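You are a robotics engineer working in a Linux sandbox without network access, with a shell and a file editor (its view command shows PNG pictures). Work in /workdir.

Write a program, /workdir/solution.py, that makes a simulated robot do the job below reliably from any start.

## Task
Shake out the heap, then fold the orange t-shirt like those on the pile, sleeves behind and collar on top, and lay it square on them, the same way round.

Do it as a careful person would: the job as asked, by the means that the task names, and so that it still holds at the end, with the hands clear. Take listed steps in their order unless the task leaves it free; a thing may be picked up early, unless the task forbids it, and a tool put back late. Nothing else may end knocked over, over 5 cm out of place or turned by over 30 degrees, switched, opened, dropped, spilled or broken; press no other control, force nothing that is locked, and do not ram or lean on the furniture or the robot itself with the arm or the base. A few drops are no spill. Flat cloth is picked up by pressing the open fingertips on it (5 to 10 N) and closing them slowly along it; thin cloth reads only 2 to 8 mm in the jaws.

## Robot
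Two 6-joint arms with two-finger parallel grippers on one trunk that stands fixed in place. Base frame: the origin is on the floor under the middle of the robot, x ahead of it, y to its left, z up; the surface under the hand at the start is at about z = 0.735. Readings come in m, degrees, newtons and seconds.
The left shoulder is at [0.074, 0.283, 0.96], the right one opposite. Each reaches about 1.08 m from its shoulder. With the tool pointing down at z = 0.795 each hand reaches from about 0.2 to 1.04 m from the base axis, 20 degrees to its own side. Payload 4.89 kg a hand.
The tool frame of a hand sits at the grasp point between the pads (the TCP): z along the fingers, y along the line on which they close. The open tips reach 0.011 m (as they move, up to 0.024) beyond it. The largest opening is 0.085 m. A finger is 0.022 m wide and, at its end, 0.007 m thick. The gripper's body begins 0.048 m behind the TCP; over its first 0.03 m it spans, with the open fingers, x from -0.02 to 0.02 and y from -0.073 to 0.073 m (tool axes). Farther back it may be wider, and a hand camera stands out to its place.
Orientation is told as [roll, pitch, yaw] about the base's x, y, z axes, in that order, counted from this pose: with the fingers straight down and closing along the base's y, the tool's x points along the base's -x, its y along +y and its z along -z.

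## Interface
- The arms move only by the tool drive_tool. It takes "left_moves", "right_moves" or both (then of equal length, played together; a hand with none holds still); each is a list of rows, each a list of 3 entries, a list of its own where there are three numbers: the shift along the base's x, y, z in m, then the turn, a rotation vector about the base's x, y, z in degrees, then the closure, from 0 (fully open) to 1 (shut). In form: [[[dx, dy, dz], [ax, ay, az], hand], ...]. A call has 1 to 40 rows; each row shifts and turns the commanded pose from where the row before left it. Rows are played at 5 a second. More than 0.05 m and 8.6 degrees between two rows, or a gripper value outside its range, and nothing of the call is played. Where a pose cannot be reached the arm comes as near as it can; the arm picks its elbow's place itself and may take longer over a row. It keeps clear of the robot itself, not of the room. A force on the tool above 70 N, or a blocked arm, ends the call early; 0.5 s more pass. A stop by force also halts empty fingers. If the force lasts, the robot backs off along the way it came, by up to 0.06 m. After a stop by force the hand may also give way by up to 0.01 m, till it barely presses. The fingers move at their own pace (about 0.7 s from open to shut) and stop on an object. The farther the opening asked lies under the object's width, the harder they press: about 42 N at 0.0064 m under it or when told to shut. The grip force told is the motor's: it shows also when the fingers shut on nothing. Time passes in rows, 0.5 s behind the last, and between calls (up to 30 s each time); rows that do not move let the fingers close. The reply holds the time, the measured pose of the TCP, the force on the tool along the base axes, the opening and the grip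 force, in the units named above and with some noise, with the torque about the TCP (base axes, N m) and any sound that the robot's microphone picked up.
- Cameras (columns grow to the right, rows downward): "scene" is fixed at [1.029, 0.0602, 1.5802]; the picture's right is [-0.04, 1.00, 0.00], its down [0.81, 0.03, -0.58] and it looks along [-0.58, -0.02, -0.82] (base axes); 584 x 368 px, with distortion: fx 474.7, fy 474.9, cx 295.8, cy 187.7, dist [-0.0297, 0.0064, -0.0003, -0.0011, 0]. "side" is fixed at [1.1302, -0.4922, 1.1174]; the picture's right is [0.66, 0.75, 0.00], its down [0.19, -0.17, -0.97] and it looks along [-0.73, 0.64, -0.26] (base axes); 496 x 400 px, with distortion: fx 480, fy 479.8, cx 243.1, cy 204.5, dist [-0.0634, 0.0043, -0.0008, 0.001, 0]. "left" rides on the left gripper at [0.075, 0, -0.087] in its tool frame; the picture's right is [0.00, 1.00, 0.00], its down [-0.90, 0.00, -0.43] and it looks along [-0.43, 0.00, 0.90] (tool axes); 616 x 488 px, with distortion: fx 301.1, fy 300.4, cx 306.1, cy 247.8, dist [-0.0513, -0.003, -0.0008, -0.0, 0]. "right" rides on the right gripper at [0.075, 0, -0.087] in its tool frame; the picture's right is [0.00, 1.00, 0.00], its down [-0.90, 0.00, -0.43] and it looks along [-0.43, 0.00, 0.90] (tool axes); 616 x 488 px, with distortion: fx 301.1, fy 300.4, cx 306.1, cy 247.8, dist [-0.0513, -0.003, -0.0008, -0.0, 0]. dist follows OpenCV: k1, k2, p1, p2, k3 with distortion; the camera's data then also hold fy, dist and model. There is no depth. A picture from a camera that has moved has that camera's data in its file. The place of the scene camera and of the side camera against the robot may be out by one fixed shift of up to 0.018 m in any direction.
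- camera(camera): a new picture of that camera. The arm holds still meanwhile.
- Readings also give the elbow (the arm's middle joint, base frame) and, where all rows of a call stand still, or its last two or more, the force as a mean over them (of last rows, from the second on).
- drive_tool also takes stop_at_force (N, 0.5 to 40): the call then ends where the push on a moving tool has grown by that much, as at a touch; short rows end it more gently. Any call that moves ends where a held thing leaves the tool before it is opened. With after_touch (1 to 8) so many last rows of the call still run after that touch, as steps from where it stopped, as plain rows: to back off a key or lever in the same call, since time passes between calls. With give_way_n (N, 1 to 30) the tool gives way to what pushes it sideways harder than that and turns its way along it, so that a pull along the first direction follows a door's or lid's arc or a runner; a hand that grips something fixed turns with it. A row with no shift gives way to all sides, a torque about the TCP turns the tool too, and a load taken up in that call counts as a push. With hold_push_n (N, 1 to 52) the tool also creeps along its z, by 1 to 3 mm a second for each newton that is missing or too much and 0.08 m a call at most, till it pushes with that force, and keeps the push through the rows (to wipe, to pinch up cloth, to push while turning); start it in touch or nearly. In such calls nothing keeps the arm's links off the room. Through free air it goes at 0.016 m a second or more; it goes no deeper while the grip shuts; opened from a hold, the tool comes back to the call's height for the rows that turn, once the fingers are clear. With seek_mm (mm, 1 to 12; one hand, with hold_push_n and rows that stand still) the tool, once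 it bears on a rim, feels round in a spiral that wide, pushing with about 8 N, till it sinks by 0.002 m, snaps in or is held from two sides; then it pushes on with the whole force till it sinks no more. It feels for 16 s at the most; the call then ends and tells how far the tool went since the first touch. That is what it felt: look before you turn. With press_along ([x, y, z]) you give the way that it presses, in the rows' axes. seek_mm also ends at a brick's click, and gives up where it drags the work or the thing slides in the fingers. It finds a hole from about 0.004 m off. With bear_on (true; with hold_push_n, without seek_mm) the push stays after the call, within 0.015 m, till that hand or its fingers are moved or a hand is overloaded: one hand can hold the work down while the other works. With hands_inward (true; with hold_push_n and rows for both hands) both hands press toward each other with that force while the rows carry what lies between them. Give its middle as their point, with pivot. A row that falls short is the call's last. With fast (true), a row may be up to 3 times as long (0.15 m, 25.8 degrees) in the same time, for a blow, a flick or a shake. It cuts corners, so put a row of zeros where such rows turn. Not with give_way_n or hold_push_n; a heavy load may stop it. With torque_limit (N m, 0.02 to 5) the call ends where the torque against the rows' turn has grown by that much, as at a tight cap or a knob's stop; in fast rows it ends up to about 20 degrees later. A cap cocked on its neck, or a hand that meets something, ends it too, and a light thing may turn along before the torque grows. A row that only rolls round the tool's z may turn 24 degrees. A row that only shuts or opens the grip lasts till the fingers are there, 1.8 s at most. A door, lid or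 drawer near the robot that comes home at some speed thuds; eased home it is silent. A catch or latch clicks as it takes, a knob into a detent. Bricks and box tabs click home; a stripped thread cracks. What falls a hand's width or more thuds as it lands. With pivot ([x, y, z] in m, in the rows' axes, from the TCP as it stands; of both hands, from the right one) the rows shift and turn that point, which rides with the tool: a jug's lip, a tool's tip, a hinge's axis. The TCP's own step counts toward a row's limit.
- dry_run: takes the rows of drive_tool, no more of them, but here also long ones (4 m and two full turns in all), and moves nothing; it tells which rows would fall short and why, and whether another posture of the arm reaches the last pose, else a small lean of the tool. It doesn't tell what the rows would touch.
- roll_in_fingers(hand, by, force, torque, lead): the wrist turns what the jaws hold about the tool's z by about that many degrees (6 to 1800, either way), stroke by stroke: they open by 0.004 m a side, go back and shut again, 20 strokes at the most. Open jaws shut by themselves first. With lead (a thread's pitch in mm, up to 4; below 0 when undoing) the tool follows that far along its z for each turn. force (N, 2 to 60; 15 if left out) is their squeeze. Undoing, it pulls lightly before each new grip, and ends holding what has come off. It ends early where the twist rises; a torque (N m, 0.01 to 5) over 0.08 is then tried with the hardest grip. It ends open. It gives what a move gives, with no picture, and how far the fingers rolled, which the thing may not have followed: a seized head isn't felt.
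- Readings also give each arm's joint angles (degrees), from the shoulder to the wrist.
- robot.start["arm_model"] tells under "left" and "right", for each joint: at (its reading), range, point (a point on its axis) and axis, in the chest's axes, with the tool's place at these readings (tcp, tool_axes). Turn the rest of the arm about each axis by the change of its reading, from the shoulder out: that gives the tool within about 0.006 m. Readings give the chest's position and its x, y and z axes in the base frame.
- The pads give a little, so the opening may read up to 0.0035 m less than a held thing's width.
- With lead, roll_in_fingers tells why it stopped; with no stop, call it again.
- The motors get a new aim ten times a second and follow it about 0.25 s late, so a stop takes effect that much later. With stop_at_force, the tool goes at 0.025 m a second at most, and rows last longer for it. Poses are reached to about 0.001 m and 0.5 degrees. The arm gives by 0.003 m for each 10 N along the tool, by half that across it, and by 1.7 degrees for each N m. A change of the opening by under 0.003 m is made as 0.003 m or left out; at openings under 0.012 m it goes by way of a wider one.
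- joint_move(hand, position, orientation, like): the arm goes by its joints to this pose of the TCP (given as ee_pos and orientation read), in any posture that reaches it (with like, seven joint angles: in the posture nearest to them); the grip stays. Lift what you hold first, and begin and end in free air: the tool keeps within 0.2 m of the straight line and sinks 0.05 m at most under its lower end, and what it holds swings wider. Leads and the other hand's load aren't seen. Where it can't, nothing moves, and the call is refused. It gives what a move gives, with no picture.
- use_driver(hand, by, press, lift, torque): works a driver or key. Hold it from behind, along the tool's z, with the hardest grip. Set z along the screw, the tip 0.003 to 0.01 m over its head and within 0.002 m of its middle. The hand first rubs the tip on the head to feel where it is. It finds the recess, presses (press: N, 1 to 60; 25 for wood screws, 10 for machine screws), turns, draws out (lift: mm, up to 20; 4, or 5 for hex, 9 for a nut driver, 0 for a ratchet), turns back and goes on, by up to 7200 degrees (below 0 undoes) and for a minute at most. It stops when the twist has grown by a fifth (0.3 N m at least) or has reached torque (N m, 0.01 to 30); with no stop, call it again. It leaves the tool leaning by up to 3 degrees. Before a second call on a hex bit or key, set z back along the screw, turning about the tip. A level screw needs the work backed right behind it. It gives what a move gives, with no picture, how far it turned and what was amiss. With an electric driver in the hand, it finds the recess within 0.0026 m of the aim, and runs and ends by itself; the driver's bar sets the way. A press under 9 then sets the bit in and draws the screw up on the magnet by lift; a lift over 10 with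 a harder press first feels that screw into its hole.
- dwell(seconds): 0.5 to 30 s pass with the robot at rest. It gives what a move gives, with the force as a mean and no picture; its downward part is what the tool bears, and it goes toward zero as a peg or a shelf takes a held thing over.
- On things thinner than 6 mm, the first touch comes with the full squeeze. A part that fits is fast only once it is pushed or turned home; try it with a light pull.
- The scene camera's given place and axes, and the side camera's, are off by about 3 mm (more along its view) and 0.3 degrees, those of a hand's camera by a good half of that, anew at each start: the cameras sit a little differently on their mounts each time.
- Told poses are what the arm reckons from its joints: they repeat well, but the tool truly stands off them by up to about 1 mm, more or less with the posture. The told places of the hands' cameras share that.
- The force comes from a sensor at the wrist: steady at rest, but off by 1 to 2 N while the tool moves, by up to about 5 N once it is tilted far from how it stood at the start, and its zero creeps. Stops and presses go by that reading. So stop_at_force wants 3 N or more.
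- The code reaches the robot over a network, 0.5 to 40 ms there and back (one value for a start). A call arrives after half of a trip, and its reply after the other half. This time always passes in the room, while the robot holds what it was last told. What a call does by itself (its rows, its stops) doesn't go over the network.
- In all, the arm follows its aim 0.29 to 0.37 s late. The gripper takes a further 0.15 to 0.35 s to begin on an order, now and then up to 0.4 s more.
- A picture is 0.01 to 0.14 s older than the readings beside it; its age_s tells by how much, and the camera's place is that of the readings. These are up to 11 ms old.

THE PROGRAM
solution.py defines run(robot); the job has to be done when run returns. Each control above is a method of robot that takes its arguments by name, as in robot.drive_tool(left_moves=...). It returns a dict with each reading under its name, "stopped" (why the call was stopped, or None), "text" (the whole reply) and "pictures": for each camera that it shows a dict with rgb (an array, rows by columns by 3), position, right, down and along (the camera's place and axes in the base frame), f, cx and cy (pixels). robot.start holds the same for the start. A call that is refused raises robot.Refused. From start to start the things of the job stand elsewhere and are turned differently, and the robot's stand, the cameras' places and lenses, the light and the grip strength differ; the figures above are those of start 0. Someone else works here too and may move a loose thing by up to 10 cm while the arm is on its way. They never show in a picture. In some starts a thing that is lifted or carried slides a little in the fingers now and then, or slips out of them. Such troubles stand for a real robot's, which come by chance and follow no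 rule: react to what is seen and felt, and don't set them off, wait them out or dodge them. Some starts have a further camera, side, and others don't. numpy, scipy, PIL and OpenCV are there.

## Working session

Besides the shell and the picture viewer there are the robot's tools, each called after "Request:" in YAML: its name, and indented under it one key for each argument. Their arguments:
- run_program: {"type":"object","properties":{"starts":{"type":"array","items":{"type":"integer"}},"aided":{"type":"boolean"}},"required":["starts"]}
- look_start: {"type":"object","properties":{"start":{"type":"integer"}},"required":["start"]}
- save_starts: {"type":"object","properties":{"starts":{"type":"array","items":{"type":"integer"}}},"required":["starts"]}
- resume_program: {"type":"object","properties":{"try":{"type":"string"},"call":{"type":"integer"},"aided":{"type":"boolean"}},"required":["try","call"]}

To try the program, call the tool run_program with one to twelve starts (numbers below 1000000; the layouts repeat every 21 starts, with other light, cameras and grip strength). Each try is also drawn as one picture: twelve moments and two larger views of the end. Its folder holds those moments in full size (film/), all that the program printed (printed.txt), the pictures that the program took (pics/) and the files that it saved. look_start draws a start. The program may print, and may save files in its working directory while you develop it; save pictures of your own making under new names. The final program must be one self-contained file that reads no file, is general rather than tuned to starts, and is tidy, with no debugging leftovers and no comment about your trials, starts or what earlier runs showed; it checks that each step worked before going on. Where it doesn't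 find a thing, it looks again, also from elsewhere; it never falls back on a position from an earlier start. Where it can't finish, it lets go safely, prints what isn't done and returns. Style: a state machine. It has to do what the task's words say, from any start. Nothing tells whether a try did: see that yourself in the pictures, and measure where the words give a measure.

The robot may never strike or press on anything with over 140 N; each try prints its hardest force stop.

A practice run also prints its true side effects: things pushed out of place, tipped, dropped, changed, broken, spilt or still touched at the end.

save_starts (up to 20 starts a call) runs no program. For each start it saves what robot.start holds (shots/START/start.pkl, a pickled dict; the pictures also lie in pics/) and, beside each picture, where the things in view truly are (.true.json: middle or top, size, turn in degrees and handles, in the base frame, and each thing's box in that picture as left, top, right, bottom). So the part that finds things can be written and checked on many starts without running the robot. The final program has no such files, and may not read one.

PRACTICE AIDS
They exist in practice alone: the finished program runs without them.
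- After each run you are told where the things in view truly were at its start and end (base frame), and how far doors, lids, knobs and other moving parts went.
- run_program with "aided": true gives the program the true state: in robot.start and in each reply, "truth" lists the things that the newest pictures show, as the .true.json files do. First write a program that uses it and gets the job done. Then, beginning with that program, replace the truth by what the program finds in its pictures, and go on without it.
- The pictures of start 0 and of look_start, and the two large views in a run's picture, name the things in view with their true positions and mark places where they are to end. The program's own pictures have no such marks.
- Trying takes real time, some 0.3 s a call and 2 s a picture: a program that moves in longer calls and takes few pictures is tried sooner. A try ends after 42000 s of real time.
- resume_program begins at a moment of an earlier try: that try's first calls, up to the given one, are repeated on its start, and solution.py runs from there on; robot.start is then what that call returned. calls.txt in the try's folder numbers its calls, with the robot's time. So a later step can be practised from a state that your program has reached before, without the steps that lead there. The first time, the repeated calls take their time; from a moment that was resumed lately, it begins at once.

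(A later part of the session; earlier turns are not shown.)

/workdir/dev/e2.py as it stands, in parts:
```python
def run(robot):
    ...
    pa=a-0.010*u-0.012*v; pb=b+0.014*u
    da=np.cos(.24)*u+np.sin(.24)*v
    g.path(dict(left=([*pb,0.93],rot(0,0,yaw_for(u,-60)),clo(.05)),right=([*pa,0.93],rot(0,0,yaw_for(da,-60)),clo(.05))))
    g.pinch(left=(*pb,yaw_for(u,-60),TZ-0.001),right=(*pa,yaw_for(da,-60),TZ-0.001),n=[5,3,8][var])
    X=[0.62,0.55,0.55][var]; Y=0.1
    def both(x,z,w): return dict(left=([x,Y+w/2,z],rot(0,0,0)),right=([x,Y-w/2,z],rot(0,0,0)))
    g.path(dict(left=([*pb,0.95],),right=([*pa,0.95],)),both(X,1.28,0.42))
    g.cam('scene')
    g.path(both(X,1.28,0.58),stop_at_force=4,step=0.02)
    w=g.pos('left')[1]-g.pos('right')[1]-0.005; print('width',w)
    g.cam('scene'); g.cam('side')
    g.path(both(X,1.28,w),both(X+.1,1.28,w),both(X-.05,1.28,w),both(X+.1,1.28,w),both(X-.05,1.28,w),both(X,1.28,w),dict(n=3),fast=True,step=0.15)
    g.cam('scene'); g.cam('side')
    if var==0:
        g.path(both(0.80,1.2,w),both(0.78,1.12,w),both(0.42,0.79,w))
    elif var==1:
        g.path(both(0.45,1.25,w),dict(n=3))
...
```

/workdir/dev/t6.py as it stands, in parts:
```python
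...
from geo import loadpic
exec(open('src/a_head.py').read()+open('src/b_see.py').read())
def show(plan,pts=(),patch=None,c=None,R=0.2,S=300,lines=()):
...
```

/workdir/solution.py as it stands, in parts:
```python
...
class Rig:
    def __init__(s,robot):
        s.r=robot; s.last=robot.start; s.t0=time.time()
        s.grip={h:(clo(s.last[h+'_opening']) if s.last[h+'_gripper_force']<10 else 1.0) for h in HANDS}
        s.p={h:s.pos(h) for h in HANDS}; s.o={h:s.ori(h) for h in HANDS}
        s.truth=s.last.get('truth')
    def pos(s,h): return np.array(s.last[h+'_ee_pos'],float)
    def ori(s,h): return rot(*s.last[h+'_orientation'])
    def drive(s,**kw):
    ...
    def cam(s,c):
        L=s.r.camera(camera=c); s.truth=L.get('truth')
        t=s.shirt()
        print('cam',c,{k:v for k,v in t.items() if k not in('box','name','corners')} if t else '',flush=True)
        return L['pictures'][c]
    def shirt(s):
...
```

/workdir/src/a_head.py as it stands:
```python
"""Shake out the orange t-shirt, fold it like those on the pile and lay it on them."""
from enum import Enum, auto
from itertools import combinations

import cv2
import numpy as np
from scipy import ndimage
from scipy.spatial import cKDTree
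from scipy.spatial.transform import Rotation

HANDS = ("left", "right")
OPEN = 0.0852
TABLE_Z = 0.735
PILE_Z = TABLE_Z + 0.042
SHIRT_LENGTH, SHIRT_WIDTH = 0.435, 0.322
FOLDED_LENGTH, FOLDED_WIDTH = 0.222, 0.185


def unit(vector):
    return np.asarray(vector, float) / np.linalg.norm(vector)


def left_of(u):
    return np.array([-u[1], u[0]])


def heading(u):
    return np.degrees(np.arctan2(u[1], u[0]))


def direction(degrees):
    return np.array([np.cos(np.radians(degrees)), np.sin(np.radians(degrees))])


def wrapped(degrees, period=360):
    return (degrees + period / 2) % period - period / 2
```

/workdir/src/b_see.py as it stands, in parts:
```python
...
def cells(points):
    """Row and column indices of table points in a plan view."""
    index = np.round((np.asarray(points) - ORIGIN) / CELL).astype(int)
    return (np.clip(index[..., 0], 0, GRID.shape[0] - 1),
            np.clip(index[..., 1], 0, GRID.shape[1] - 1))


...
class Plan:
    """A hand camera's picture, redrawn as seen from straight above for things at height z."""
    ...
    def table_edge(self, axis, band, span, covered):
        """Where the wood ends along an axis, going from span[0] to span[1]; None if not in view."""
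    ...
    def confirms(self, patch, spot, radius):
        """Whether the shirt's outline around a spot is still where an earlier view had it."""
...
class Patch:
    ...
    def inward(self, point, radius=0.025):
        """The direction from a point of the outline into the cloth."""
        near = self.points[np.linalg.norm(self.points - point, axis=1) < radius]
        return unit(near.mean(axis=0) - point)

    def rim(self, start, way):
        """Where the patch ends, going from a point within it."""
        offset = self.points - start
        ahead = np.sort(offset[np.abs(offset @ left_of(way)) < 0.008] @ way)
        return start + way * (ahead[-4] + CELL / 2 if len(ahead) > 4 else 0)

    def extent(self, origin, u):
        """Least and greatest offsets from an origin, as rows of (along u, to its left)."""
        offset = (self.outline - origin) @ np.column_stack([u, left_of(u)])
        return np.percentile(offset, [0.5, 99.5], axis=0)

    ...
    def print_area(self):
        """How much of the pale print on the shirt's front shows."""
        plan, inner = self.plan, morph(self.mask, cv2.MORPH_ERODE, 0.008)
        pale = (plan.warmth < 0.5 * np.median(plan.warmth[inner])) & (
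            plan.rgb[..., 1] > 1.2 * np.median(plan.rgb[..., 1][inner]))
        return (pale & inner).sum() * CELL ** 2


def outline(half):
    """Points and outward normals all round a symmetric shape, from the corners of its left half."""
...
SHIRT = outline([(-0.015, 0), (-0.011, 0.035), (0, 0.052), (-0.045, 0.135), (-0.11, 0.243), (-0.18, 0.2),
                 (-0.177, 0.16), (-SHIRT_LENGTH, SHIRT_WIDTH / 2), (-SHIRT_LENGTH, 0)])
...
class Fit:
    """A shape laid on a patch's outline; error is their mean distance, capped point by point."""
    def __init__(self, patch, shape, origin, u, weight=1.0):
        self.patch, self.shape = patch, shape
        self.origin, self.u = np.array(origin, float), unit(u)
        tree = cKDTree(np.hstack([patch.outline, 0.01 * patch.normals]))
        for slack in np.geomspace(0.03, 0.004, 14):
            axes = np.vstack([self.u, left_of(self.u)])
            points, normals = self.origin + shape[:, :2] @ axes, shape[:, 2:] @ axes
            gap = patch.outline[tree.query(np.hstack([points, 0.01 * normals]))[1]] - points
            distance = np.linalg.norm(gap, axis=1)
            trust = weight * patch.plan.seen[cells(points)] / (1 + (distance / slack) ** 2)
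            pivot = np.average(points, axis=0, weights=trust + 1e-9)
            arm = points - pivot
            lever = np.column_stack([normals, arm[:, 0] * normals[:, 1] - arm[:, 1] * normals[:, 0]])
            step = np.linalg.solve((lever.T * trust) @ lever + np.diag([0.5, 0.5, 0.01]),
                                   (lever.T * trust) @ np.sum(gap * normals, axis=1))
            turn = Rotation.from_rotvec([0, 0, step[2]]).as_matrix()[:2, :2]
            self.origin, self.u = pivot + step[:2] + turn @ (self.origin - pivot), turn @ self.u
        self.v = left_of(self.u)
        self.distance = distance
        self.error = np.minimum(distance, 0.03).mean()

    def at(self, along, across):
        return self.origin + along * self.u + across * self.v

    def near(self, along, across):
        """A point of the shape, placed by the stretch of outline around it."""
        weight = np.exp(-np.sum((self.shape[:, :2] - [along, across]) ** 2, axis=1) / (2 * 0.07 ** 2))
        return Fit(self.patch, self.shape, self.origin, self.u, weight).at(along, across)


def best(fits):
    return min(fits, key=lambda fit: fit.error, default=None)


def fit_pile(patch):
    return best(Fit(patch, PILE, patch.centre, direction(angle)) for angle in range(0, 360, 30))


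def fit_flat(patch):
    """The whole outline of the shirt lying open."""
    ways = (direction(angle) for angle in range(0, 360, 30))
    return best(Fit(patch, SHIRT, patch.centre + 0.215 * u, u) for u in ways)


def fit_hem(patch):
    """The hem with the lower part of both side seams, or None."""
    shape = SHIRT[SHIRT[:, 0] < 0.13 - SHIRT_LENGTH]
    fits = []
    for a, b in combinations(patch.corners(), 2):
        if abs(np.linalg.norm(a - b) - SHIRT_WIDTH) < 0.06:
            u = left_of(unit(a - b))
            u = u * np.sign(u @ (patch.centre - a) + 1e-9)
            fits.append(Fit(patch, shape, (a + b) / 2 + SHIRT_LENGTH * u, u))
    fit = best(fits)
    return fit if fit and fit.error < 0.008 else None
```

View /workdir/dev/o.png

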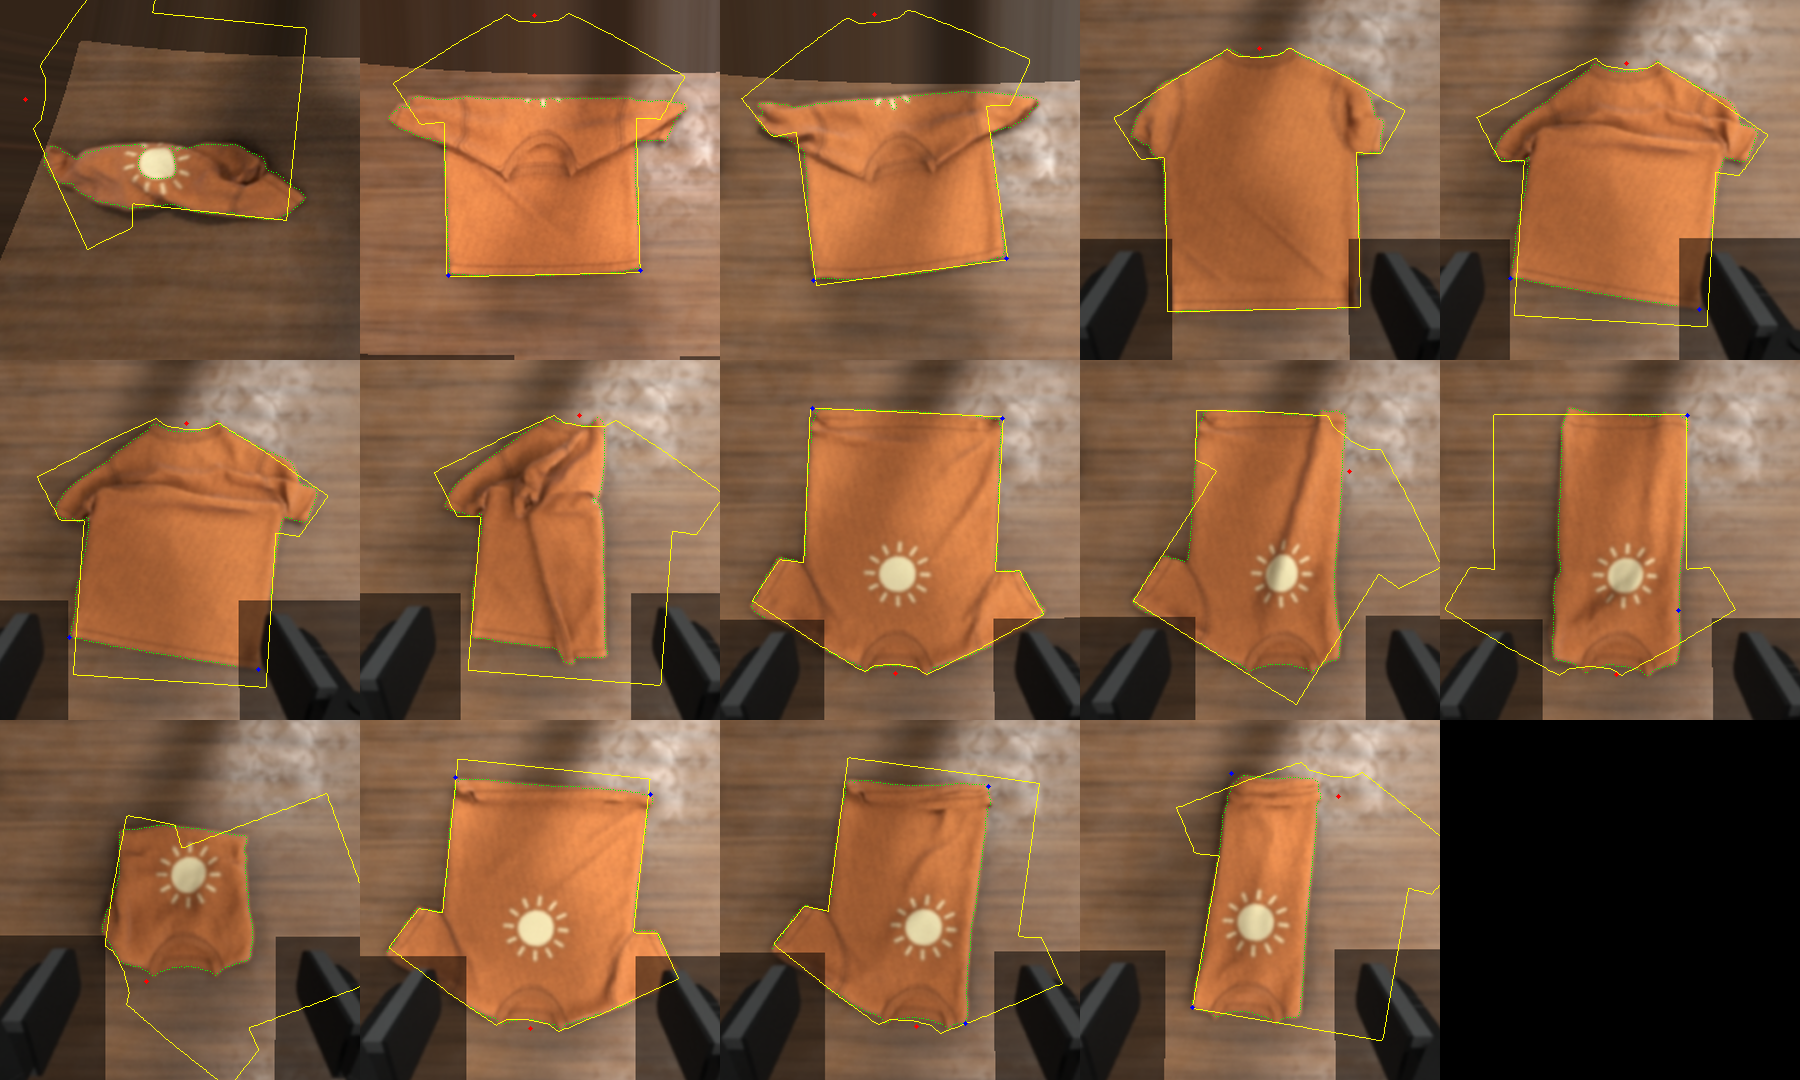

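```bash
cd /workdir; python3 - <<'EOF'
s=open('src/b_see.py').read()
s=s.replace('''            trust = weight * patch.plan.seen[cells(points)] / (1 + (distance / slack) ** 2)
''','''            seen = patch.plan.seen[cells(points)]
            trust = weight * seen / (1 + (distance / slack) ** 2)
''').replace('''        self.distance = distance
        self.error = np.minimum(distance, 0.03).mean()
''','''        self.error = np.where(seen, np.minimum(distance, 0.03), 0.005).mean()
''').replace("fit.error < 0.008","fit.error < 0.0055")
open('src/b_see.py','w').write(s)
EOF
cat > src/c_move.py <<'EOF'


# ---------------------------------------------------------------- moving

SHOULDER = {"left": np.array([0.06, 0.42, 0.96]), "right": np.array([0.06, -0.42, 0.96])}
SIDE = {"left": 1, "right": -1}
TIP = 0.024  # how far the shut fingertips reach beyond the TCP
LEANS = np.stack(np.mgrid[-60:61:2, -60:61:2], axis=-1).reshape(-1, 2).astype(float)


class Trouble(Exception):
    """A step did not go as planned."""


def other(hand):
    return HANDS[1 - HANDS.index(hand)]


def leaning(lean):
    """The turn that points the fingers from straight down toward `lean`, by its length in degrees."""
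    lean = np.asarray(lean, float)
    return Rotation.from_rotvec(np.stack([lean[..., 1], -lean[..., 0], 0 * lean[..., 0]], -1), degrees=True)


def in_reach(hand, tip, lean=(0, 0)):
    """Whether the arm is neither stretched out nor folded onto its own base."""
    fingers = leaning(lean).apply([0, 0, -1])
    wrist = tip - (TIP + 0.242) * fingers - SHOULDER[hand]
    radius = np.linalg.norm(wrist[..., :2], axis=-1)
    angle = np.arctan2(wrist[..., 1], wrist[..., 0]) + SIDE[hand] * np.arcsin(0.133 / np.maximum(radius, 0.14))
    out = np.stack([np.cos(angle), np.sin(angle), 0 * angle], axis=-1)
    link = np.cross(np.cross([0, 0, 1], out), fingers)
    forearm_end = wrist + 0.1 * link / np.linalg.norm(link, axis=-1, keepdims=True)
    return (np.hypot(np.sum(forearm_end * out, axis=-1), forearm_end[..., 2]) < 0.803) & (radius > 0.275)


def reaching_lean(hand, tip, lean=(0, 0), easy=None, only=False):
    """The lean nearest to the wanted one that is in reach; leaning along `easy` counts little."""
    change = LEANS
    cost = np.sum(change ** 2, axis=1)
    if easy is not None and only:
        change = np.arange(-34, 35, 2.0)[:, None] * easy
        cost = np.sum(change ** 2, axis=1)
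    elif easy is not None:
        cost = cost - 0.85 * np.maximum(change @ easy, 0) ** 2
    leans = change + lean
    good = in_reach(hand, tip, leans) & (np.linalg.norm(leans, axis=1) <= 62)
    if not good.any():
        raise Trouble(f"the {hand} hand cannot reach {np.round(tip, 2)}")
    return leans[good][np.argmin(cost[good])]


def pose(hand, spot, height, yaw, lean=(0, 0), easy=None):
    """The TCP's place and turn that put the shut fingertips at a height over a spot of the table."""
    tip = np.array([*spot, TABLE_Z + height])
    turn = leaning(reaching_lean(hand, tip, lean, easy)) * Rotation.from_euler("z", yaw, degrees=True)
    return tip + turn.apply([0, 0, TIP]), turn


def closing_yaw(way, near):
    """The yaw, within a quarter turn of `near`, at which the fingers close along `way`."""
    return near + wrapped(heading(way) - 90 - near, 180)


def finger_reach(opening):
    """How far the fingertips reach beyond the TCP at an opening."""
    return np.sqrt(0.0571 ** 2 - (opening / 2 - 0.0052) ** 2) - 0.0322


class Leg:
    """A straight piece of a path: where the hands go, and optionally their opening."""

    def __init__(self, poses=None, opening=None, step=0.048, rows=1):
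        self.poses, self.opening, self.step, self.rows = poses or {}, opening, step, rows


class Pinch:
    """Where and how one hand takes up flat cloth."""

    def __init__(self, hand, spot, yaw, opening, floor=0.0):
        self.hand, self.spot, self.yaw, self.opening = hand, np.array(spot), yaw, opening
        tip = np.array([*spot, TABLE_Z + floor + 0.03])
        self.lean = reaching_lean(hand, tip, easy=direction(yaw), only=True)
        self.turn = leaning(self.lean) * Rotation.from_euler("z", yaw, degrees=True)
        tilt = np.radians(np.linalg.norm(self.lean))
        self.place = np.array([*spot, TABLE_Z + floor + finger_reach(opening) * np.cos(tilt) + 0.011 * np.sin(tilt)])

    def above(self, height):
        return self.place + self.turn.apply([0, 0, height]), self.turn


def over(pinches, height):
    return Leg({p.hand: p.above(height) for p in pinches}, opening=pinches[0].opening)


class Arms:
    """Both arms, driven along legs."""

    def __init__(self, robot):
        self.robot, self.reading = robot, robot.start
        self.aim = {hand: self.measured(hand) for hand in HANDS}
        self.opening = {hand: self.reading[hand + "_opening"] for hand in HANDS}
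        self.holding = []

    def measured(self, hand):
        turn = Rotation.from_euler("xyz", self.reading[hand + "_orientation"], degrees=True)
        return np.array(self.reading[hand + "_ee_pos"], float), turn

    def tip(self, hand):
        place, turn = self.aim[hand]
        return place - turn.apply([0, 0, TIP])

    def rows(self, legs, whole=False):
        """The rows for each hand that the legs move, and the aims and openings after them."""
        hands = [hand for hand in HANDS if any(hand in leg.poses for leg in legs)]
        aim, opening, rows = dict(self.aim), dict(self.opening), {hand: [] for hand in hands}
        for leg in legs:
            goal = {**aim, **leg.poses}
            shifts = {hand: goal[hand][0] - aim[hand][0] for hand in hands}
            turns = {hand: (goal[hand][1] * aim[hand][1].inv()).as_rotvec(degrees=True) for hand in hands}
            count = 1 if whole else int(np.ceil(max(
                leg.rows, *(np.linalg.norm(shift) / leg.step for shift in shifts.values()),
                *(np.linalg.norm(turn) / 8.4 for turn in turns.values()))))
            for hand in hands:
                if leg.opening is not None and hand in leg.poses:
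                    opening[hand] = leg.opening
                closure = float(np.clip(1 - opening[hand] / OPEN, 0, 1))
                rows[hand] += [[(shifts[hand] / count).tolist(), (turns[hand] / count).tolist(), closure]] * count
            aim = goal
        return rows, aim, opening

    def can(self, legs):
        """Whether the arms can follow the legs without meeting the robot or their limits."""
        rows = self.rows(legs, whole=True)[0]
        text = self.robot.dry_run(**{hand + "_moves": rows[hand] for hand in rows})["text"]
        return "fall short" not in text

    def go(self, *legs, **options):
        """Follow the legs; anything but an asked-for touch that ends them early is trouble."""
        rows, aim, self.opening = self.rows(legs)
        for first in range(0, len(next(iter(rows.values()))), 40):
            moves = {hand + "_moves": rows[hand][first:first + 40] for hand in rows}
            self.reading = self.robot.drive_tool(**moves, **options)
            short = "out of reach" in self.reading["text"]
            if self.reading["stopped"] or short:
                aim = {**self.aim, **{hand: self.measured(hand) for hand in rows}}
                break
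        self.aim = aim
        for hand in self.holding:
            if self.reading[hand + "_opening"] < 0.0008:
                raise Trouble(f"the {hand} hand holds no cloth")
        if short or (self.reading["stopped"] and "stop_at_force" not in options):
            raise Trouble(f"a move ended early ({self.reading['stopped'] or 'out of reach'})")

    def shifted(self, hands, shift):
        return {hand: (self.aim[hand][0] + shift, self.aim[hand][1]) for hand in hands}

    def view(self, hand, z):
        picture = self.robot.camera(camera=hand)["pictures"][hand]
        return Plan(picture, z, self.opening[hand])

    def take(self, pinches):
        """From just above the cloth: press the open fingertips on it and close them along it."""
        hands = [p.hand for p in pinches]
        rest = {hand: self.reading[hand + "_force"][2] for hand in hands}
        self.go(over(pinches, 0.008), over(pinches, 0.0))
        for _ in range(4):
            push = {hand: self.reading[hand + "_force"][2] - rest[hand] for hand in hands}
            if max(push.values()) > 40:
                raise Trouble("the fingers met something thick")
            if all(3 < force < 10 for force in push.values()):
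                break
            self.go(Leg({hand: self.shifted([hand], [0, 0, (push[hand] - 6.5) / 3500])[hand] for hand in hands}))
        rise = finger_reach(0) - finger_reach(pinches[0].opening)
        self.go(Leg(self.shifted(hands, [0, 0, rise]), opening=0.0, rows=4))
        self.holding = hands

    def release(self, away=None, opening=0.024):
        """Open a little, and draw the fingers back along themselves and on upward."""
        hands, self.holding = self.holding, []
        back = {hand: (self.aim[hand][0] + [*(np.zeros(2) if away is None else 0.02 * away), 0.04], self.aim[hand][1])
                for hand in hands}
        self.go(Leg(self.shifted(hands, 0), opening=opening, rows=2), Leg(back))
EOF
cat > src/d_job.py <<'EOF'


# ---------------------------------------------------------------- the job

class State(Enum):
    SURVEY = auto()
    INSPECT = auto()
    SHAKE_OUT = auto()
    SPREAD = auto()
    FOLD_RIGHT = auto()
    FOLD_LEFT = auto()
    STACK = auto()
    CHECK = auto()
    LET_GO = auto()
    DONE = auto()
    GIVE_UP = auto()


X, Y = np.eye(2)


class Job:
    def __init__(self, robot):
        self.robot, self.arms = robot, Arms(robot)
        self.hem_x = self.lane_y = None   # where the open shirt is to lie
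        self.shirt = self.fit = self.pile = None
        self.lays = 0

    def run(self):
        steps = {State.SURVEY: self.survey, State.INSPECT: self.inspect, State.SHAKE_OUT: self.shake_out,
                 State.SPREAD: self.spread, State.FOLD_RIGHT: self.fold_right, State.FOLD_LEFT: self.fold_left,
                 State.STACK: self.stack, State.CHECK: self.check, State.LET_GO: self.let_go}
        state = self.first
        while state not in (State.DONE, State.GIVE_UP):
            note(state.name)
            try:
                state = steps[state]()
            except (Trouble, self.robot.Refused) as trouble:
                print(f"{state.name}: {trouble}")
                state = State.GIVE_UP

    first = State.SURVEY

    # ---- looking

    def look_pose(self, hand, spot, height):
        """The hand's camera over a spot, with the fingers out of the way of the picture."""
        return pose(hand, spot + 0.045 * X, height, 0, lean=-12 * X, easy=X)

    def parked(self, hand):
        return pose(hand, [0.52, SIDE[hand] * 0.42], 0.32, 0)

    def look_at(self, spot, height, z, hand=None):
        hand = hand or ("left" if spot[1] > -0.05 else "right")
        arms = self.arms
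        clear = {h: pose(h, arms.tip(h)[:2], max(arms.tip(h)[2] - TABLE_Z, 0.14), self.yaw(h)) for h in HANDS
                 if arms.tip(h)[2] < TABLE_Z + 0.13}
        goal = {hand: self.look_pose(hand, spot, height), other(hand): self.parked(other(hand))}
        rise = [Leg(clear)] if clear else []
        arms.go(*self.choose(lambda legs: legs, [
            rise + [Leg(goal, OPEN)],
            rise + [Leg({other(hand): goal[other(hand)]}, OPEN), Leg(goal, OPEN)],
            rise + [Leg({hand: self.parked(hand)}, OPEN), Leg({other(hand): goal[other(hand)]}, OPEN), Leg(goal, OPEN)]]))
        return arms.view(hand, z)

    def yaw(self, hand):
        return heading(self.arms.aim[hand][1].apply([1, 0, 0]))

    def find_shirt(self, spot, height=0.45):
        """The whole shirt from above; where it is not at the spot, look from other places."""
        places = [spot, np.array([0.6, 0.2]), np.array([0.6, -0.3]), np.array([0.72, 0.0])]
        for _ in range(6):
            shirt = self.look_at(places.pop(0), height, TABLE_Z + 0.004).shirt()
            if shirt and shirt.whole:
                return shirt
            if shirt:
                places.insert(0, np.clip(shirt.centre, [0.4, -0.6], [0.8, 0.4]))
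            if not places:
                break
            height = 0.5
        raise Trouble("the whole shirt is not to be seen")

    def choose(self, plan, options):
        """The first option whose plan the arms can follow."""
        for option in options:
            try:
                legs = plan(option)
            except Trouble:
                continue
            if self.arms.can(legs):
                return option
        raise Trouble("the arms cannot make the move")

    def take(self, pinches, radius=0.3):
        """Go over the pinches, see that the shirt has not been moved meanwhile, and take it."""
        self.arms.go(*self.approach(pinches))
        for p in pinches:
            if not self.arms.view(p.hand, TABLE_Z + 0.004).confirms(self.shirt, p.spot, radius):
                raise Trouble("the shirt has been moved")
        self.arms.take(pinches)

    def approach(self, pinches):
        return [over(pinches, 0.15), over(pinches, 0.07)]

    # ---- states

    def survey(self):
        """Find the table's edges, the pile and the heap, and choose a free lane for folding."""
        self.arms.go(Leg({"left": self.look_pose("left", np.array([0.56, 0.15]), 0.48),
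                          "right": self.look_pose("right", np.array([0.47, -0.35]), 0.48)}, OPEN))
        left, right = (self.arms.view(hand, TABLE_Z) for hand in HANDS)
        sightings = [shirt for shirt in (left.shirt(), right.shirt()) if shirt]
        covered = np.any([shirt.mask for shirt in sightings] + [left.seen & False], axis=0)
        near_edge = right.table_edge(0, (-0.5, 0.1), (0.55, 0.12), covered) or 0.25
        left_edge = left.table_edge(1, (0.42, 0.8), (0.1, 0.75), covered) or 0.6
        pile = self.arms.view("right", PILE_Z - 0.007).pile()
        self.pile = fit_pile(pile)
        self.hem_x = max(near_edge + 0.035, 0.34)
        self.lane_y = max(min(0.0, left_edge - 0.26), pile.outline[:, 1].max() + 0.28)
        self.where = max(sightings, key=lambda shirt: shirt.area).centre if sightings else np.array([0.62, 0.0])
        self.height = 0.3
        note("edges", near_edge, left_edge, "lane", self.hem_x, self.lane_y, "pile", self.pile.origin, heading(self.pile.u))
        return State.INSPECT

    def middle(self):
        return np.array([self.hem_x + SHIRT_LENGTH / 2, self.lane_y])

    def inspect(self):
        """Look at the shirt and decide what it needs next."""
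        self.shirt = shirt = self.find_shirt(self.where, self.height)
        self.where, self.height = self.middle(), 0.45
        self.fit = fit_flat(shirt)
        hem = fit_hem(shirt)
        front_up = shirt.print_area() > 0.0015
        note("area", shirt.area, "flat", self.fit.error, heading(self.fit.u), "hem", hem and hem.error, "print", shirt.print_area())
        if self.fit.error < 0.008 and front_up and abs(heading(self.fit.u)) < 20:
            return State.FOLD_RIGHT
        self.lays += 1
        if self.lays > 3:
            raise Trouble("the shirt does not come to lie open")
        self.fit = hem
        return State.SPREAD if hem else State.SHAKE_OUT

    def pair(self, middle, across, height, yaws, **lean):
        """Both hands at a height, the left one at +across from a middle and the right one at -across."""
        return {hand: pose(hand, middle + SIDE[hand] * across, height, yaws[hand], **lean) for hand in HANDS}

    def shake_out(self):
        """Take the heap by its two farthest corners, stretch it, shake it and draw it over the table."""
        shirt, arms = self.shirt, self.arms
        corners = max(combinations(shirt.corners(), 2), key=lambda pair: np.linalg.norm(pair[0] - pair[1]))
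        corners = sorted(corners, key=lambda corner: -corner @ direction(60))
        swing = heading(corners[0] - corners[1]) - 90
        pinches = []
        for hand, corner in zip(HANDS, corners):
            way = shirt.inward(corner)
            pinches.append(Pinch(hand, corner + 0.012 * way, closing_yaw(way, swing), 0.042))
        yaws = {p.hand: p.yaw - swing for p in pinches}
        self.take(pinches, 0.04)

        def held(x, height, span, **leg):
            return Leg(self.pair(np.array([x, self.lane_y]), span / 2 * Y, height, yaws, easy=X), **leg)

        x = self.hem_x + 0.17
        span = max(np.linalg.norm(pinches[0].spot - pinches[1].spot), 0.27)
        arms.go(Leg({p.hand: pose(p.hand, p.spot, 0.18, p.yaw) for p in pinches}), held(x, 0.52, span))
        arms.go(held(x, 0.52, 0.62, step=0.02), stop_at_force=4)
        span = arms.tip("left")[1] - arms.tip("right")[1] - 0.015
        note("span", span)
        arms.go(*(held(x + reach, 0.52, span, step=0.15) for reach in (0, 0.09, -0.05, 0.09, -0.05, 0)), fast=True)
        arms.go(held(self.hem_x + 0.04, 0.46, span), Leg(rows=2), held(self.hem_x + 0.05, 0.41, span),
                held(self.hem_x + 0.42, 0.04, span - 0.01))
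        arms.release()
        return State.INSPECT

    def spread(self):
        """Hang the shirt by its hem corners and draw it over the table, front up and collar away."""
        hem, arms = self.fit, self.arms
        swing = heading(hem.u)
        pinches = []
        for hand in HANDS:
            corner = hem.near(-SHIRT_LENGTH, SIDE[hand] * SHIRT_WIDTH / 2)
            if hand == "left":
                spot = self.shirt.rim(corner - SIDE[hand] * 0.011 * hem.v + 0.03 * hem.u, -hem.u) + 0.006 * hem.u
                pinches.append(Pinch(hand, spot, swing - SIDE[hand] * 90, 0.03))
            else:
                spot = corner - SIDE[hand] * 0.008 * hem.v + 0.008 * hem.u
                pinches.append(Pinch(hand, spot, swing + SIDE[hand] * 45, 0.03))
        yaws = {p.hand: p.yaw - swing for p in pinches}
        span = np.linalg.norm(pinches[0].spot - pinches[1].spot) - 0.002
        self.take(pinches)

        def held(reach, height):
            return Leg(self.pair(np.array([self.hem_x + 0.02 + reach, self.lane_y]), span / 2 * Y, height, yaws, easy=X))

        arms.go(held(0.2, 0.2), held(0.33, 0.4), held(0.46, 0.47), Leg(rows=3))
        arms.go(held(0.45, 0.41), held(0.3, 0.27), held(0.04, 0.04), held(0.0, 0.02))
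        arms.release(opening=0.04)
        return State.INSPECT

    def fold_under(self, side, offsets, lifts, pull):
        """Lift the shirt along a fold line so that its side hangs, and lay it down on that side."""
        fit, shirt = self.fit, self.shirt
        out = side * fit.v
        shoulder = shirt.rim(fit.near(0, 0) - 0.06 * fit.u + offsets[0] * out, fit.u) - 0.014 * fit.u
        corner = fit.near(-SHIRT_LENGTH, side * SHIRT_WIDTH / 2)
        hem = shirt.rim(corner - (SHIRT_WIDTH / 2 - offsets[1]) * out + 0.05 * fit.u, -fit.u) + 0.015 * fit.u
        yaw = heading(fit.u)

        def plan(option):
            far, roll = option
            pinches = [Pinch(far, shoulder, yaw, 0.035), Pinch(other(far), hem, yaw, 0.035)]

            def held(inward, heights, share, step):
                return Leg({p.hand: pose(p.hand, p.spot - d * out, h, yaw, p.lean - share * roll * out, easy=fit.u)
                            for p, d, h in zip(pinches, np.broadcast_to(inward, 2), np.broadcast_to(heights, 2))},
                           step=step)

            return pinches, [held(0.3 * lifts, 0.5 * lifts, 0.3, 0.04), held(0.95 * lifts, lifts, 0.7, 0.04), Leg(),
                             held((0.07, 0.06), (0.09, 0.08), 0.85, 0.03), held(0.01, 0.03, 1, 0.03),
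                             held(-pull, (0.016, 0.014), 1, 0.03)]

        def rehearsal(option):
            pinches, legs = plan(option)
            return self.approach(pinches) + [over(pinches, 0.003)] + legs

        nearer = sorted(HANDS, key=lambda hand: np.linalg.norm(shoulder + 0.05 * out - SHOULDER[hand][:2]))
        option = self.choose(rehearsal, [(far, roll) for roll in (35, 25, 12) for far in nearer])
        note("option", option)
        pinches, legs = plan(option)
        self.take(pinches)
        self.arms.go(*legs)
        self.arms.release(out)

    def refit(self, shape):
        """Look at the shirt again and find the part of its outline that is not folded away."""
        self.shirt = self.find_shirt(self.fit.at(-SHIRT_LENGTH / 2, 0))
        self.fit = best(Fit(self.shirt, shape, self.fit.at(0, shift), self.fit.u) for shift in (-0.05, 0, 0.05))
        note("fit", self.fit.error, self.fit.origin, heading(self.fit.u), "extent", self.shirt.extent(self.fit.origin, self.fit.u).T)

    def fold_right(self):
        self.fold_under(-1, (0.085, 0.080), np.array([0.17, 0.12]), 0.035)
        self.refit(SHIRT[SHIRT[:, 1] > -0.065])
        return State.FOLD_LEFT

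    def fold_left(self):
        self.fold_under(1, (0.096, 0.090), np.array([0.135, 0.11]), 0.008)
        half = FOLDED_WIDTH / 2
        self.refit(outline([(-0.015, 0), (-0.011, 0.035), (0, 0.052), (-0.02, half), (-SHIRT_LENGTH, half), (-SHIRT_LENGTH, 0)]))
        return State.STACK

    def stack(self):
        """Lift the strip by its middle so that it hangs in two, and lay it on the pile, collar up."""
        fit, arms = self.fit, self.arms
        fold = fit.near(0, 0) - 0.232 * fit.u
        edges = [self.shirt.rim(fold, SIDE[hand] * fit.v) for hand in HANDS]
        middle, across = np.mean(edges, axis=0), np.linalg.norm(edges[0] - edges[1]) / 2 - 0.017
        pinches = [Pinch(hand, middle + SIDE[hand] * across * fit.v, heading(fit.u) - SIDE[hand] * 90, 0.04, 0.001)
                   for hand in HANDS]

        def held(spot, u, height, lean=0, step=0.048):
            yaws = {hand: heading(u) - SIDE[hand] * 90 for hand in HANDS}
            return Leg(self.pair(spot, across * left_of(u), height, yaws, lean=lean * u, easy=u), step=step)

        def on_pile(along, height, lean, step=0.03):
            return held(self.pile.at(along, 0), self.pile.u, PILE_Z - TABLE_Z + height, lean, step)

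        self.take(pinches)
        arms.go(held(middle + 0.01 * fit.u, fit.u, 0.1), held(middle, fit.u, 0.29), on_pile(0.125, 0.24, 0, 0.04), Leg(rows=2))
        for hand in HANDS:
            arms.view(hand, PILE_Z - 0.007)
        arms.go(on_pile(0.12, 0.21, 0), on_pile(0.01, 0.115, 15), on_pile(-0.07, 0.04, 30), on_pile(-0.095, 0.018, 35))
        arms.release(-self.pile.u, 0.03)
        return State.CHECK

    def check(self):
        packet = self.look_at(self.pile.origin, 0.34, PILE_Z + 0.015, "right").shirt()
        note("packet", packet.extent(self.pile.origin, self.pile.u).T, packet.area, packet.print_area())
        return State.DONE

    def let_go(self):
        return State.GIVE_UP


def run(robot):
    Job(robot).run()
EOF
cat > dev/hook.py <<'EOF'


# ---- development only
import time as _time, pickle as _pickle
np.set_printoptions(precision=3, suppress=True, linewidth=200)
_log = open('log.txt', 'a')
def note(*a):
    print(*[round(float(x), 4) if isinstance(x, (float, np.floating)) else x for x in a], file=_log, flush=True)
class _Spy:
    def __init__(s, r):
        s.r = r; s.start = r.start; s.Refused = r.Refused; s.n = 0
    def drive_tool(s, **kw):
        t = _time.time(); L = s.r.drive_tool(**kw); s.n += 1
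        hs = [h for h in HANDS if h + '_moves' in kw]
        extra = [l for l in L['text'].split('\n') if ':' not in l[:22] and 'joints allow' not in l]
        note(' #%d t=%.1f r%.0f' % (s.n, L['clock'], _time.time() - t), *[f"{h[0]}{np.array(L[h+'_ee_pos'])}{np.round(L[h+'_orientation']).astype(int)} Fz{L[h+'_force'][2]} o{L[h+'_opening']*1000:.1f} g{L[h+'_gripper_force']:.0f}" for h in hs], L['stopped'] or '', *extra)
        if SNAP and any(kw[h + '_moves'][-1][2] == 1 for h in hs) and L[hs[0] + '_ee_pos'][2] > 0.764:
            s.snap()
        return L
    def snap(s):
        for c in ('side', 'scene'):
            if c in s.start['pictures'] or c == 'scene': s.camera(camera=c, quiet=True)
    def camera(s, quiet=False, **kw):
        L = s.r.camera(**kw); s.n += 1
        for t in L.get('truth') or []:
            if 'orange' in t['name'] and not quiet: note('   truth', {k: v for k, v in t.items() if k in ('top_z', 'own_corners', 'lies_open', 'neck')})
        return L
    def dry_run(s, **kw):
        L = s.r.dry_run(**kw); s.n += 1
        if 'fall short' in L['text']: note('   dry', L['text'][:260].replace('\n', ' | '))
        return L
    def __getattr__(s, k): return getattr(s.r, k)
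SNAP = True
def run(robot):
    spy = _Spy(robot); job = Job(spy)
    if 'setup' in globals(): setup(job)
    job.run(); spy.snap()
EOF
cat > dev/mk.sh <<'EOF'
#!/bin/bash
# mk.sh [extra files]: development build
cd /workdir; cat src/a_head.py src/b_see.py src/c_move.py src/d_job.py dev/hook.py "$@" > solution.py; python3 -m py_compile solution.py; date
EOF
chmod +x dev/mk.sh; dev/mk.sh; cat > dev/t9.py <<'EOF'
exec(open('src/a_head.py').read()+open('src/b_see.py').read()+open('src/c_move.py').read())
import time
for tip,lean in (((0.4461,0.2541-0.0138,0.8115-0.02),(0,-34.7)),((0.4461,0.225,0.79),(0,-34.7)),((0.4431,0.21,0.75),(0,-35))):
    print(in_reach('right',np.array(tip),lean))
t=time.time(); print(pose('left',(0.6,-0.45),0.28,-117,easy=direction(-27))[1].as_euler('xyz',degrees=True),time.time()-t)
print(pose('right',(0.25,-0.42),0.06,90,lean=(35,0),easy=direction(0))[1].as_euler('xyz',degrees=True))
EOF
python3 dev/t9.py
```

```text
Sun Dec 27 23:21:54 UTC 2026
False
True
True
[  41.32388053   -5.44724125 -119.05553509] 0.0014066696166992188
[1.90000000e+01 1.27222187e-14 9.00000000e+01]
```

Request:
run_program:
  starts: [6,0,5]
  aided: true

```text
start 6: the program ran to its end; ended at 39 s after 46 calls; force stops 0; side effects: none; picture: runs/010_start6/film.png
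truly, at the start (base frame, m): orange t-shirt middle [0.52, 0.031, 0.767], its own corners (two of the hem, then the upper outer ends) [[0.523, 0.11, 0.736], [0.524, 0.037, 0.736], [0.417, -0.008, 0.736], [0.602, 0.078, 0.736]], the middle of its top edge [0.489, -0.05, 0.74], 21% lying open; folded blue t-shirt middle [0.371, -0.345, 0.766], turned -74.0 degrees; folded grey t-shirt middle [0.375, -0.345, 0.745], turned -75.0 degrees
truly, at the end (base frame, m): orange t-shirt middle [0.696, 0.034, 0.742], its own corners (two of the hem, then the upper outer ends) [[0.497, 0.184, 0.737], [0.513, -0.13, 0.747], [0.761, -0.195, 0.736], [0.776, 0.265, 0.737]], the middle of its top edge [0.707, 0.044, 0.737], 71% lying open; folded blue t-shirt middle [0.371, -0.345, 0.766], turned -74.0 degrees; folded grey t-shirt middle [0.375, -0.345, 0.745], turned -75.0 degrees
INSPECT: the whole shirt is not to be seen

start 0: the program ran to its end; ended at 40 s after 45 calls; force stops 0; side effects: none; picture: runs/010_start0/film.png
truly, at the start (base frame, m): orange t-shirt middle [0.716, -0.04, 0.767], its own corners (two of the hem, then the upper outer ends) [[0.717, 0.039, 0.736], [0.72, -0.033, 0.736], [0.614, -0.082, 0.736], [0.797, 0.009, 0.736]], the middle of its top edge [0.687, -0.122, 0.74], 21% lying open; folded blue t-shirt middle [0.527, -0.364, 0.766], turned -86.0 degrees; folded grey t-shirt middle [0.532, -0.366, 0.745], turned -87.0 degrees
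truly, at the end (base frame, m): orange t-shirt middle [0.698, 0.023, 0.745], its own corners (two of the hem, then the upper outer ends) [[0.539, 0.198, 0.737], [0.516, -0.12, 0.74], [0.749, -0.213, 0.736], [0.773, 0.213, 0.746]], the middle of its top edge [0.719, -0.003, 0.737], 64% lying open; folded blue t-shirt middle [0.527, -0.364, 0.766], turned -86.0 degrees; folded grey t-shirt middle [0.532, -0.366, 0.745], turned -87.0 degrees
INSPECT: the whole shirt is not to be seen

start 5: the program ran to its end; ended at 47 s after 47 calls; force stops 0; side effects: none; picture: runs/010_start5/film.png
truly, at the start (base frame, m): orange t-shirt middle [0.621, -0.002, 0.767], its own corners (two of the hem, then the upper outer ends) [[0.599, 0.074, 0.736], [0.623, 0.005, 0.736], [0.535, -0.072, 0.736], [0.684, 0.068, 0.736]], the middle of its top edge [0.617, -0.089, 0.74], 21% lying open; folded blue t-shirt middle [0.441, -0.456, 0.766], turned -117.0 degrees; folded grey t-shirt middle [0.438, -0.456, 0.745], turned -118.0 degrees
truly, at the end (base frame, m): orange t-shirt middle [0.697, -0.016, 0.742], its own corners (two of the hem, then the upper outer ends) [[0.505, 0.132, 0.743], [0.513, -0.18, 0.741], [0.745, -0.248, 0.736], [0.781, 0.216, 0.748]], the middle of its top edge [0.703, -0.005, 0.737], 69% lying open; folded blue t-shirt middle [0.441, -0.456, 0.766], turned -117.0 degrees; folded grey t-shirt middle [0.438, -0.456, 0.745], turned -118.0 degrees
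INSPECT: the whole shirt is not to be seen
```

```bash
cd /workdir; ls runs/010_start6; cut -c1-230 runs/010_start6/log.txt
```

```text
calls.txt
film
film.png
log.txt
pics
printed.txt
solution.py
SURVEY
 #1 t=1.8 r2 l[0.61  0.15  1.238][ 0 12  0] Fz0.5 o85.3 g0 r[ 0.52  -0.35   1.238][ 0 12  0] Fz-0.4 o85.3 g0 
   truth {'top_z': 0.846, 'own_corners': [[0.523, 0.11, 0.736], [0.524, 0.037, 0.736], [0.417, -0.008, 0.736], [0.602, 0.078, 0.736]], 'lies_open': 0.21, 'neck': [0.489, -0.05, 0.74]}
   truth {'top_z': 0.846, 'own_corners': [[0.523, 0.11, 0.736], [0.524, 0.037, 0.736], [0.417, -0.008, 0.736], [0.602, 0.078, 0.736]], 'lies_open': 0.21, 'neck': [0.489, -0.05, 0.74]}
   truth {'top_z': 0.846, 'own_corners': [[0.523, 0.11, 0.736], [0.524, 0.037, 0.736], [0.417, -0.008, 0.736], [0.602, 0.078, 0.736]], 'lies_open': 0.21, 'neck': [0.489, -0.05, 0.74]}
edges 0.188 0.478 lane 0.34 0.043 pile [ 0.372 -0.346] 16.933
INSPECT
 #6 t=4.0 r2 l[0.568 0.044 1.059][ 0 12  0] Fz1.0 o85.3 g0 r[ 0.519 -0.42   1.079][0 0 0] Fz0.3 o85.3 g0 
   truth {'top_z': 0.846, 'own_corners': [[0.523, 0.11, 0.736], [0.524, 0.037, 0.736], [0.417, -0.008, 0.736], [0.602, 0.078, 0.736]], 'lies_open': 0.21, 'neck': [0.489, -0.05, 0.74]}
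area 0.0296 flat 0.0178 -54.5914 hem None print 0.0001
SHAKE_OUT
 #8 t=7.8 r5 l[0.616 0.086 0.827][  0   0 -66] Fz0.1 o41.6 g0 r[ 0.408 -0.011  0.827][  0   0 -94] Fz0.6 o42.4 g0 
   truth {'top_z': 0.846, 'own_corners': [[0.523, 0.11, 0.736], [0.524, 0.037, 0.736], [0.417, -0.008, 0.736], [0.602, 0.078, 0.736]], 'lies_open': 0.21, 'neck': [0.489, -0.05, 0.74]}
   truth {'top_z': 0.846, 'own_corners': [[0.523, 0.11, 0.736], [0.524, 0.037, 0.736], [0.417, -0.008, 0.736], [0.602, 0.078, 0.736]], 'lies_open': 0.21, 'neck': [0.489, -0.05, 0.74]}
 #11 t=9.2 r10 l[0.616 0.085 0.761][  0   0 -66] Fz10.2 o42.1 g2 r[ 0.408 -0.01   0.76 ][  0   0 -94] Fz6.6 o42.4 g1 
 #12 t=10.2 r12 l[0.616 0.085 0.762][  0   0 -66] Fz8.3 o42.1 g1 r[ 0.408 -0.01   0.76 ][  0   0 -94] Fz7.0 o42.9 g1 
 #13 t=12.5 r37 l[0.616 0.085 0.763][  0   0 -66] Fz7.5 o1.9 g43 r[ 0.41  -0.01   0.762][  0   0 -94] Fz7.9 o2.4 g42 
 #14 t=15.6 r40 l[0.51  0.178 1.278][0 0 0] Fz-0.4 o1.9 g42 r[ 0.508 -0.092  1.278][  0   0 -28] Fz0.0 o2.4 g43 
 #17 t=21.5 r62 l[0.51  0.296 1.278][0 0 0] Fz-0.4 o1.9 g43 r[ 0.508 -0.209  1.279][  0   0 -28] Fz0.3 o2.4 g42 stopped in row 7 (right hand): the force on the tool changed by as much as was asked; the commanded pose now lies on t
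span 0.4894
 #20 t=23.6 r21 l[0.51  0.288 1.279][0 0 0] Fz-0.4 o1.9 g43 r[ 0.511 -0.202  1.278][  0   0 -28] Fz-0.4 o2.4 g42 
 #23 t=28.0 r53 l[0.759 0.282 0.8  ][0 0 0] Fz-0.3 o1.9 g43 r[ 0.76  -0.197  0.799][  0   0 -28] Fz0.6 o2.4 g43 
 #26 t=30.0 r17 l[0.76  0.282 0.84 ][0 0 0] Fz-0.1 o24.0 g0 r[ 0.76  -0.197  0.839][  0   0 -28] Fz0.0 o23.5 g0 
INSPECT
 #28 t=33.0 r4 l[0.607 0.043 1.21 ][ 0 12  0] Fz0.4 o85.3 g0 r[ 0.519 -0.42   1.079][0 0 0] Fz0.4 o85.3 g0 
   truth {'top_z': 0.764, 'own_corners': [[0.497, 0.184, 0.737], [0.513, -0.13, 0.747], [0.761, -0.195, 0.736], [0.776, 0.265, 0.737]], 'lies_open': 0.71, 'neck': [0.707, 0.044, 0.737]}
 #31 t=34.5 r2 l[0.692 0.036 1.26 ][-2 -6  0] Fz-0.8 o85.3 g0 r[ 0.52  -0.42   1.079][-1  0  0] Fz0.2 o85.3 g0 
   truth {'top_z': 0.764, 'own_corners': [[0.497, 0.184, 0.737], [0.513, -0.13, 0.747], [0.761, -0.195, 0.736], [0.776, 0.265, 0.737]], 'lies_open': 0.71, 'neck': [0.707, 0.044, 0.737]}
 #34 t=35.6 r1 l[0.706 0.034 1.26 ][-2 -8  0] Fz-0.2 o85.3 g0 r[ 0.52  -0.42   1.079][-1  0  0] Fz0.2 o85.3 g0 
   truth {'top_z': 0.764, 'own_corners': [[0.497, 0.184, 0.737], [0.513, -0.13, 0.747], [0.761, -0.195, 0.736], [0.776, 0.265, 0.737]], 'lies_open': 0.71, 'neck': [0.707, 0.044, 0.737]}
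 #37 t=36.8 r2 l[0.719 0.033 1.26 ][  0 -12   0] Fz-0.9 o85.3 g0 r[ 0.52  -0.42   1.079][-1  0  0] Fz0.2 o85.3 g0 
   truth {'top_z': 0.764, 'own_corners': [[0.497, 0.184, 0.737], [0.513, -0.13, 0.747], [0.761, -0.195, 0.736], [0.776, 0.265, 0.737]], 'lies_open': 0.71, 'neck': [0.707, 0.044, 0.737]}
 #40 t=37.9 r1 l[0.743 0.035 1.26 ][ -2 -14   0] Fz-0.6 o85.3 g0 r[ 0.52  -0.42   1.079][-1  0  0] Fz0.2 o85.3 g0 
   truth {'top_z': 0.764, 'own_corners': [[0.497, 0.184, 0.737], [0.513, -0.13, 0.747], [0.761, -0.195, 0.736], [0.776, 0.265, 0.737]], 'lies_open': 0.71, 'neck': [0.707, 0.044, 0.737]}
 #43 t=39.0 r1 l[0.763 0.035 1.259][  0 -18   0] Fz-1.5 o85.3 g0 r[ 0.52  -0.42   1.079][-1  0  0] Fz0.3 o85.3 g0 
   truth {'top_z': 0.764, 'own_corners': [[0.497, 0.184, 0.737], [0.513, -0.13, 0.747], [0.761, -0.195, 0.736], [0.776, 0.265, 0.737]], 'lies_open': 0.71, 'neck': [0.707, 0.044, 0.737]}
```

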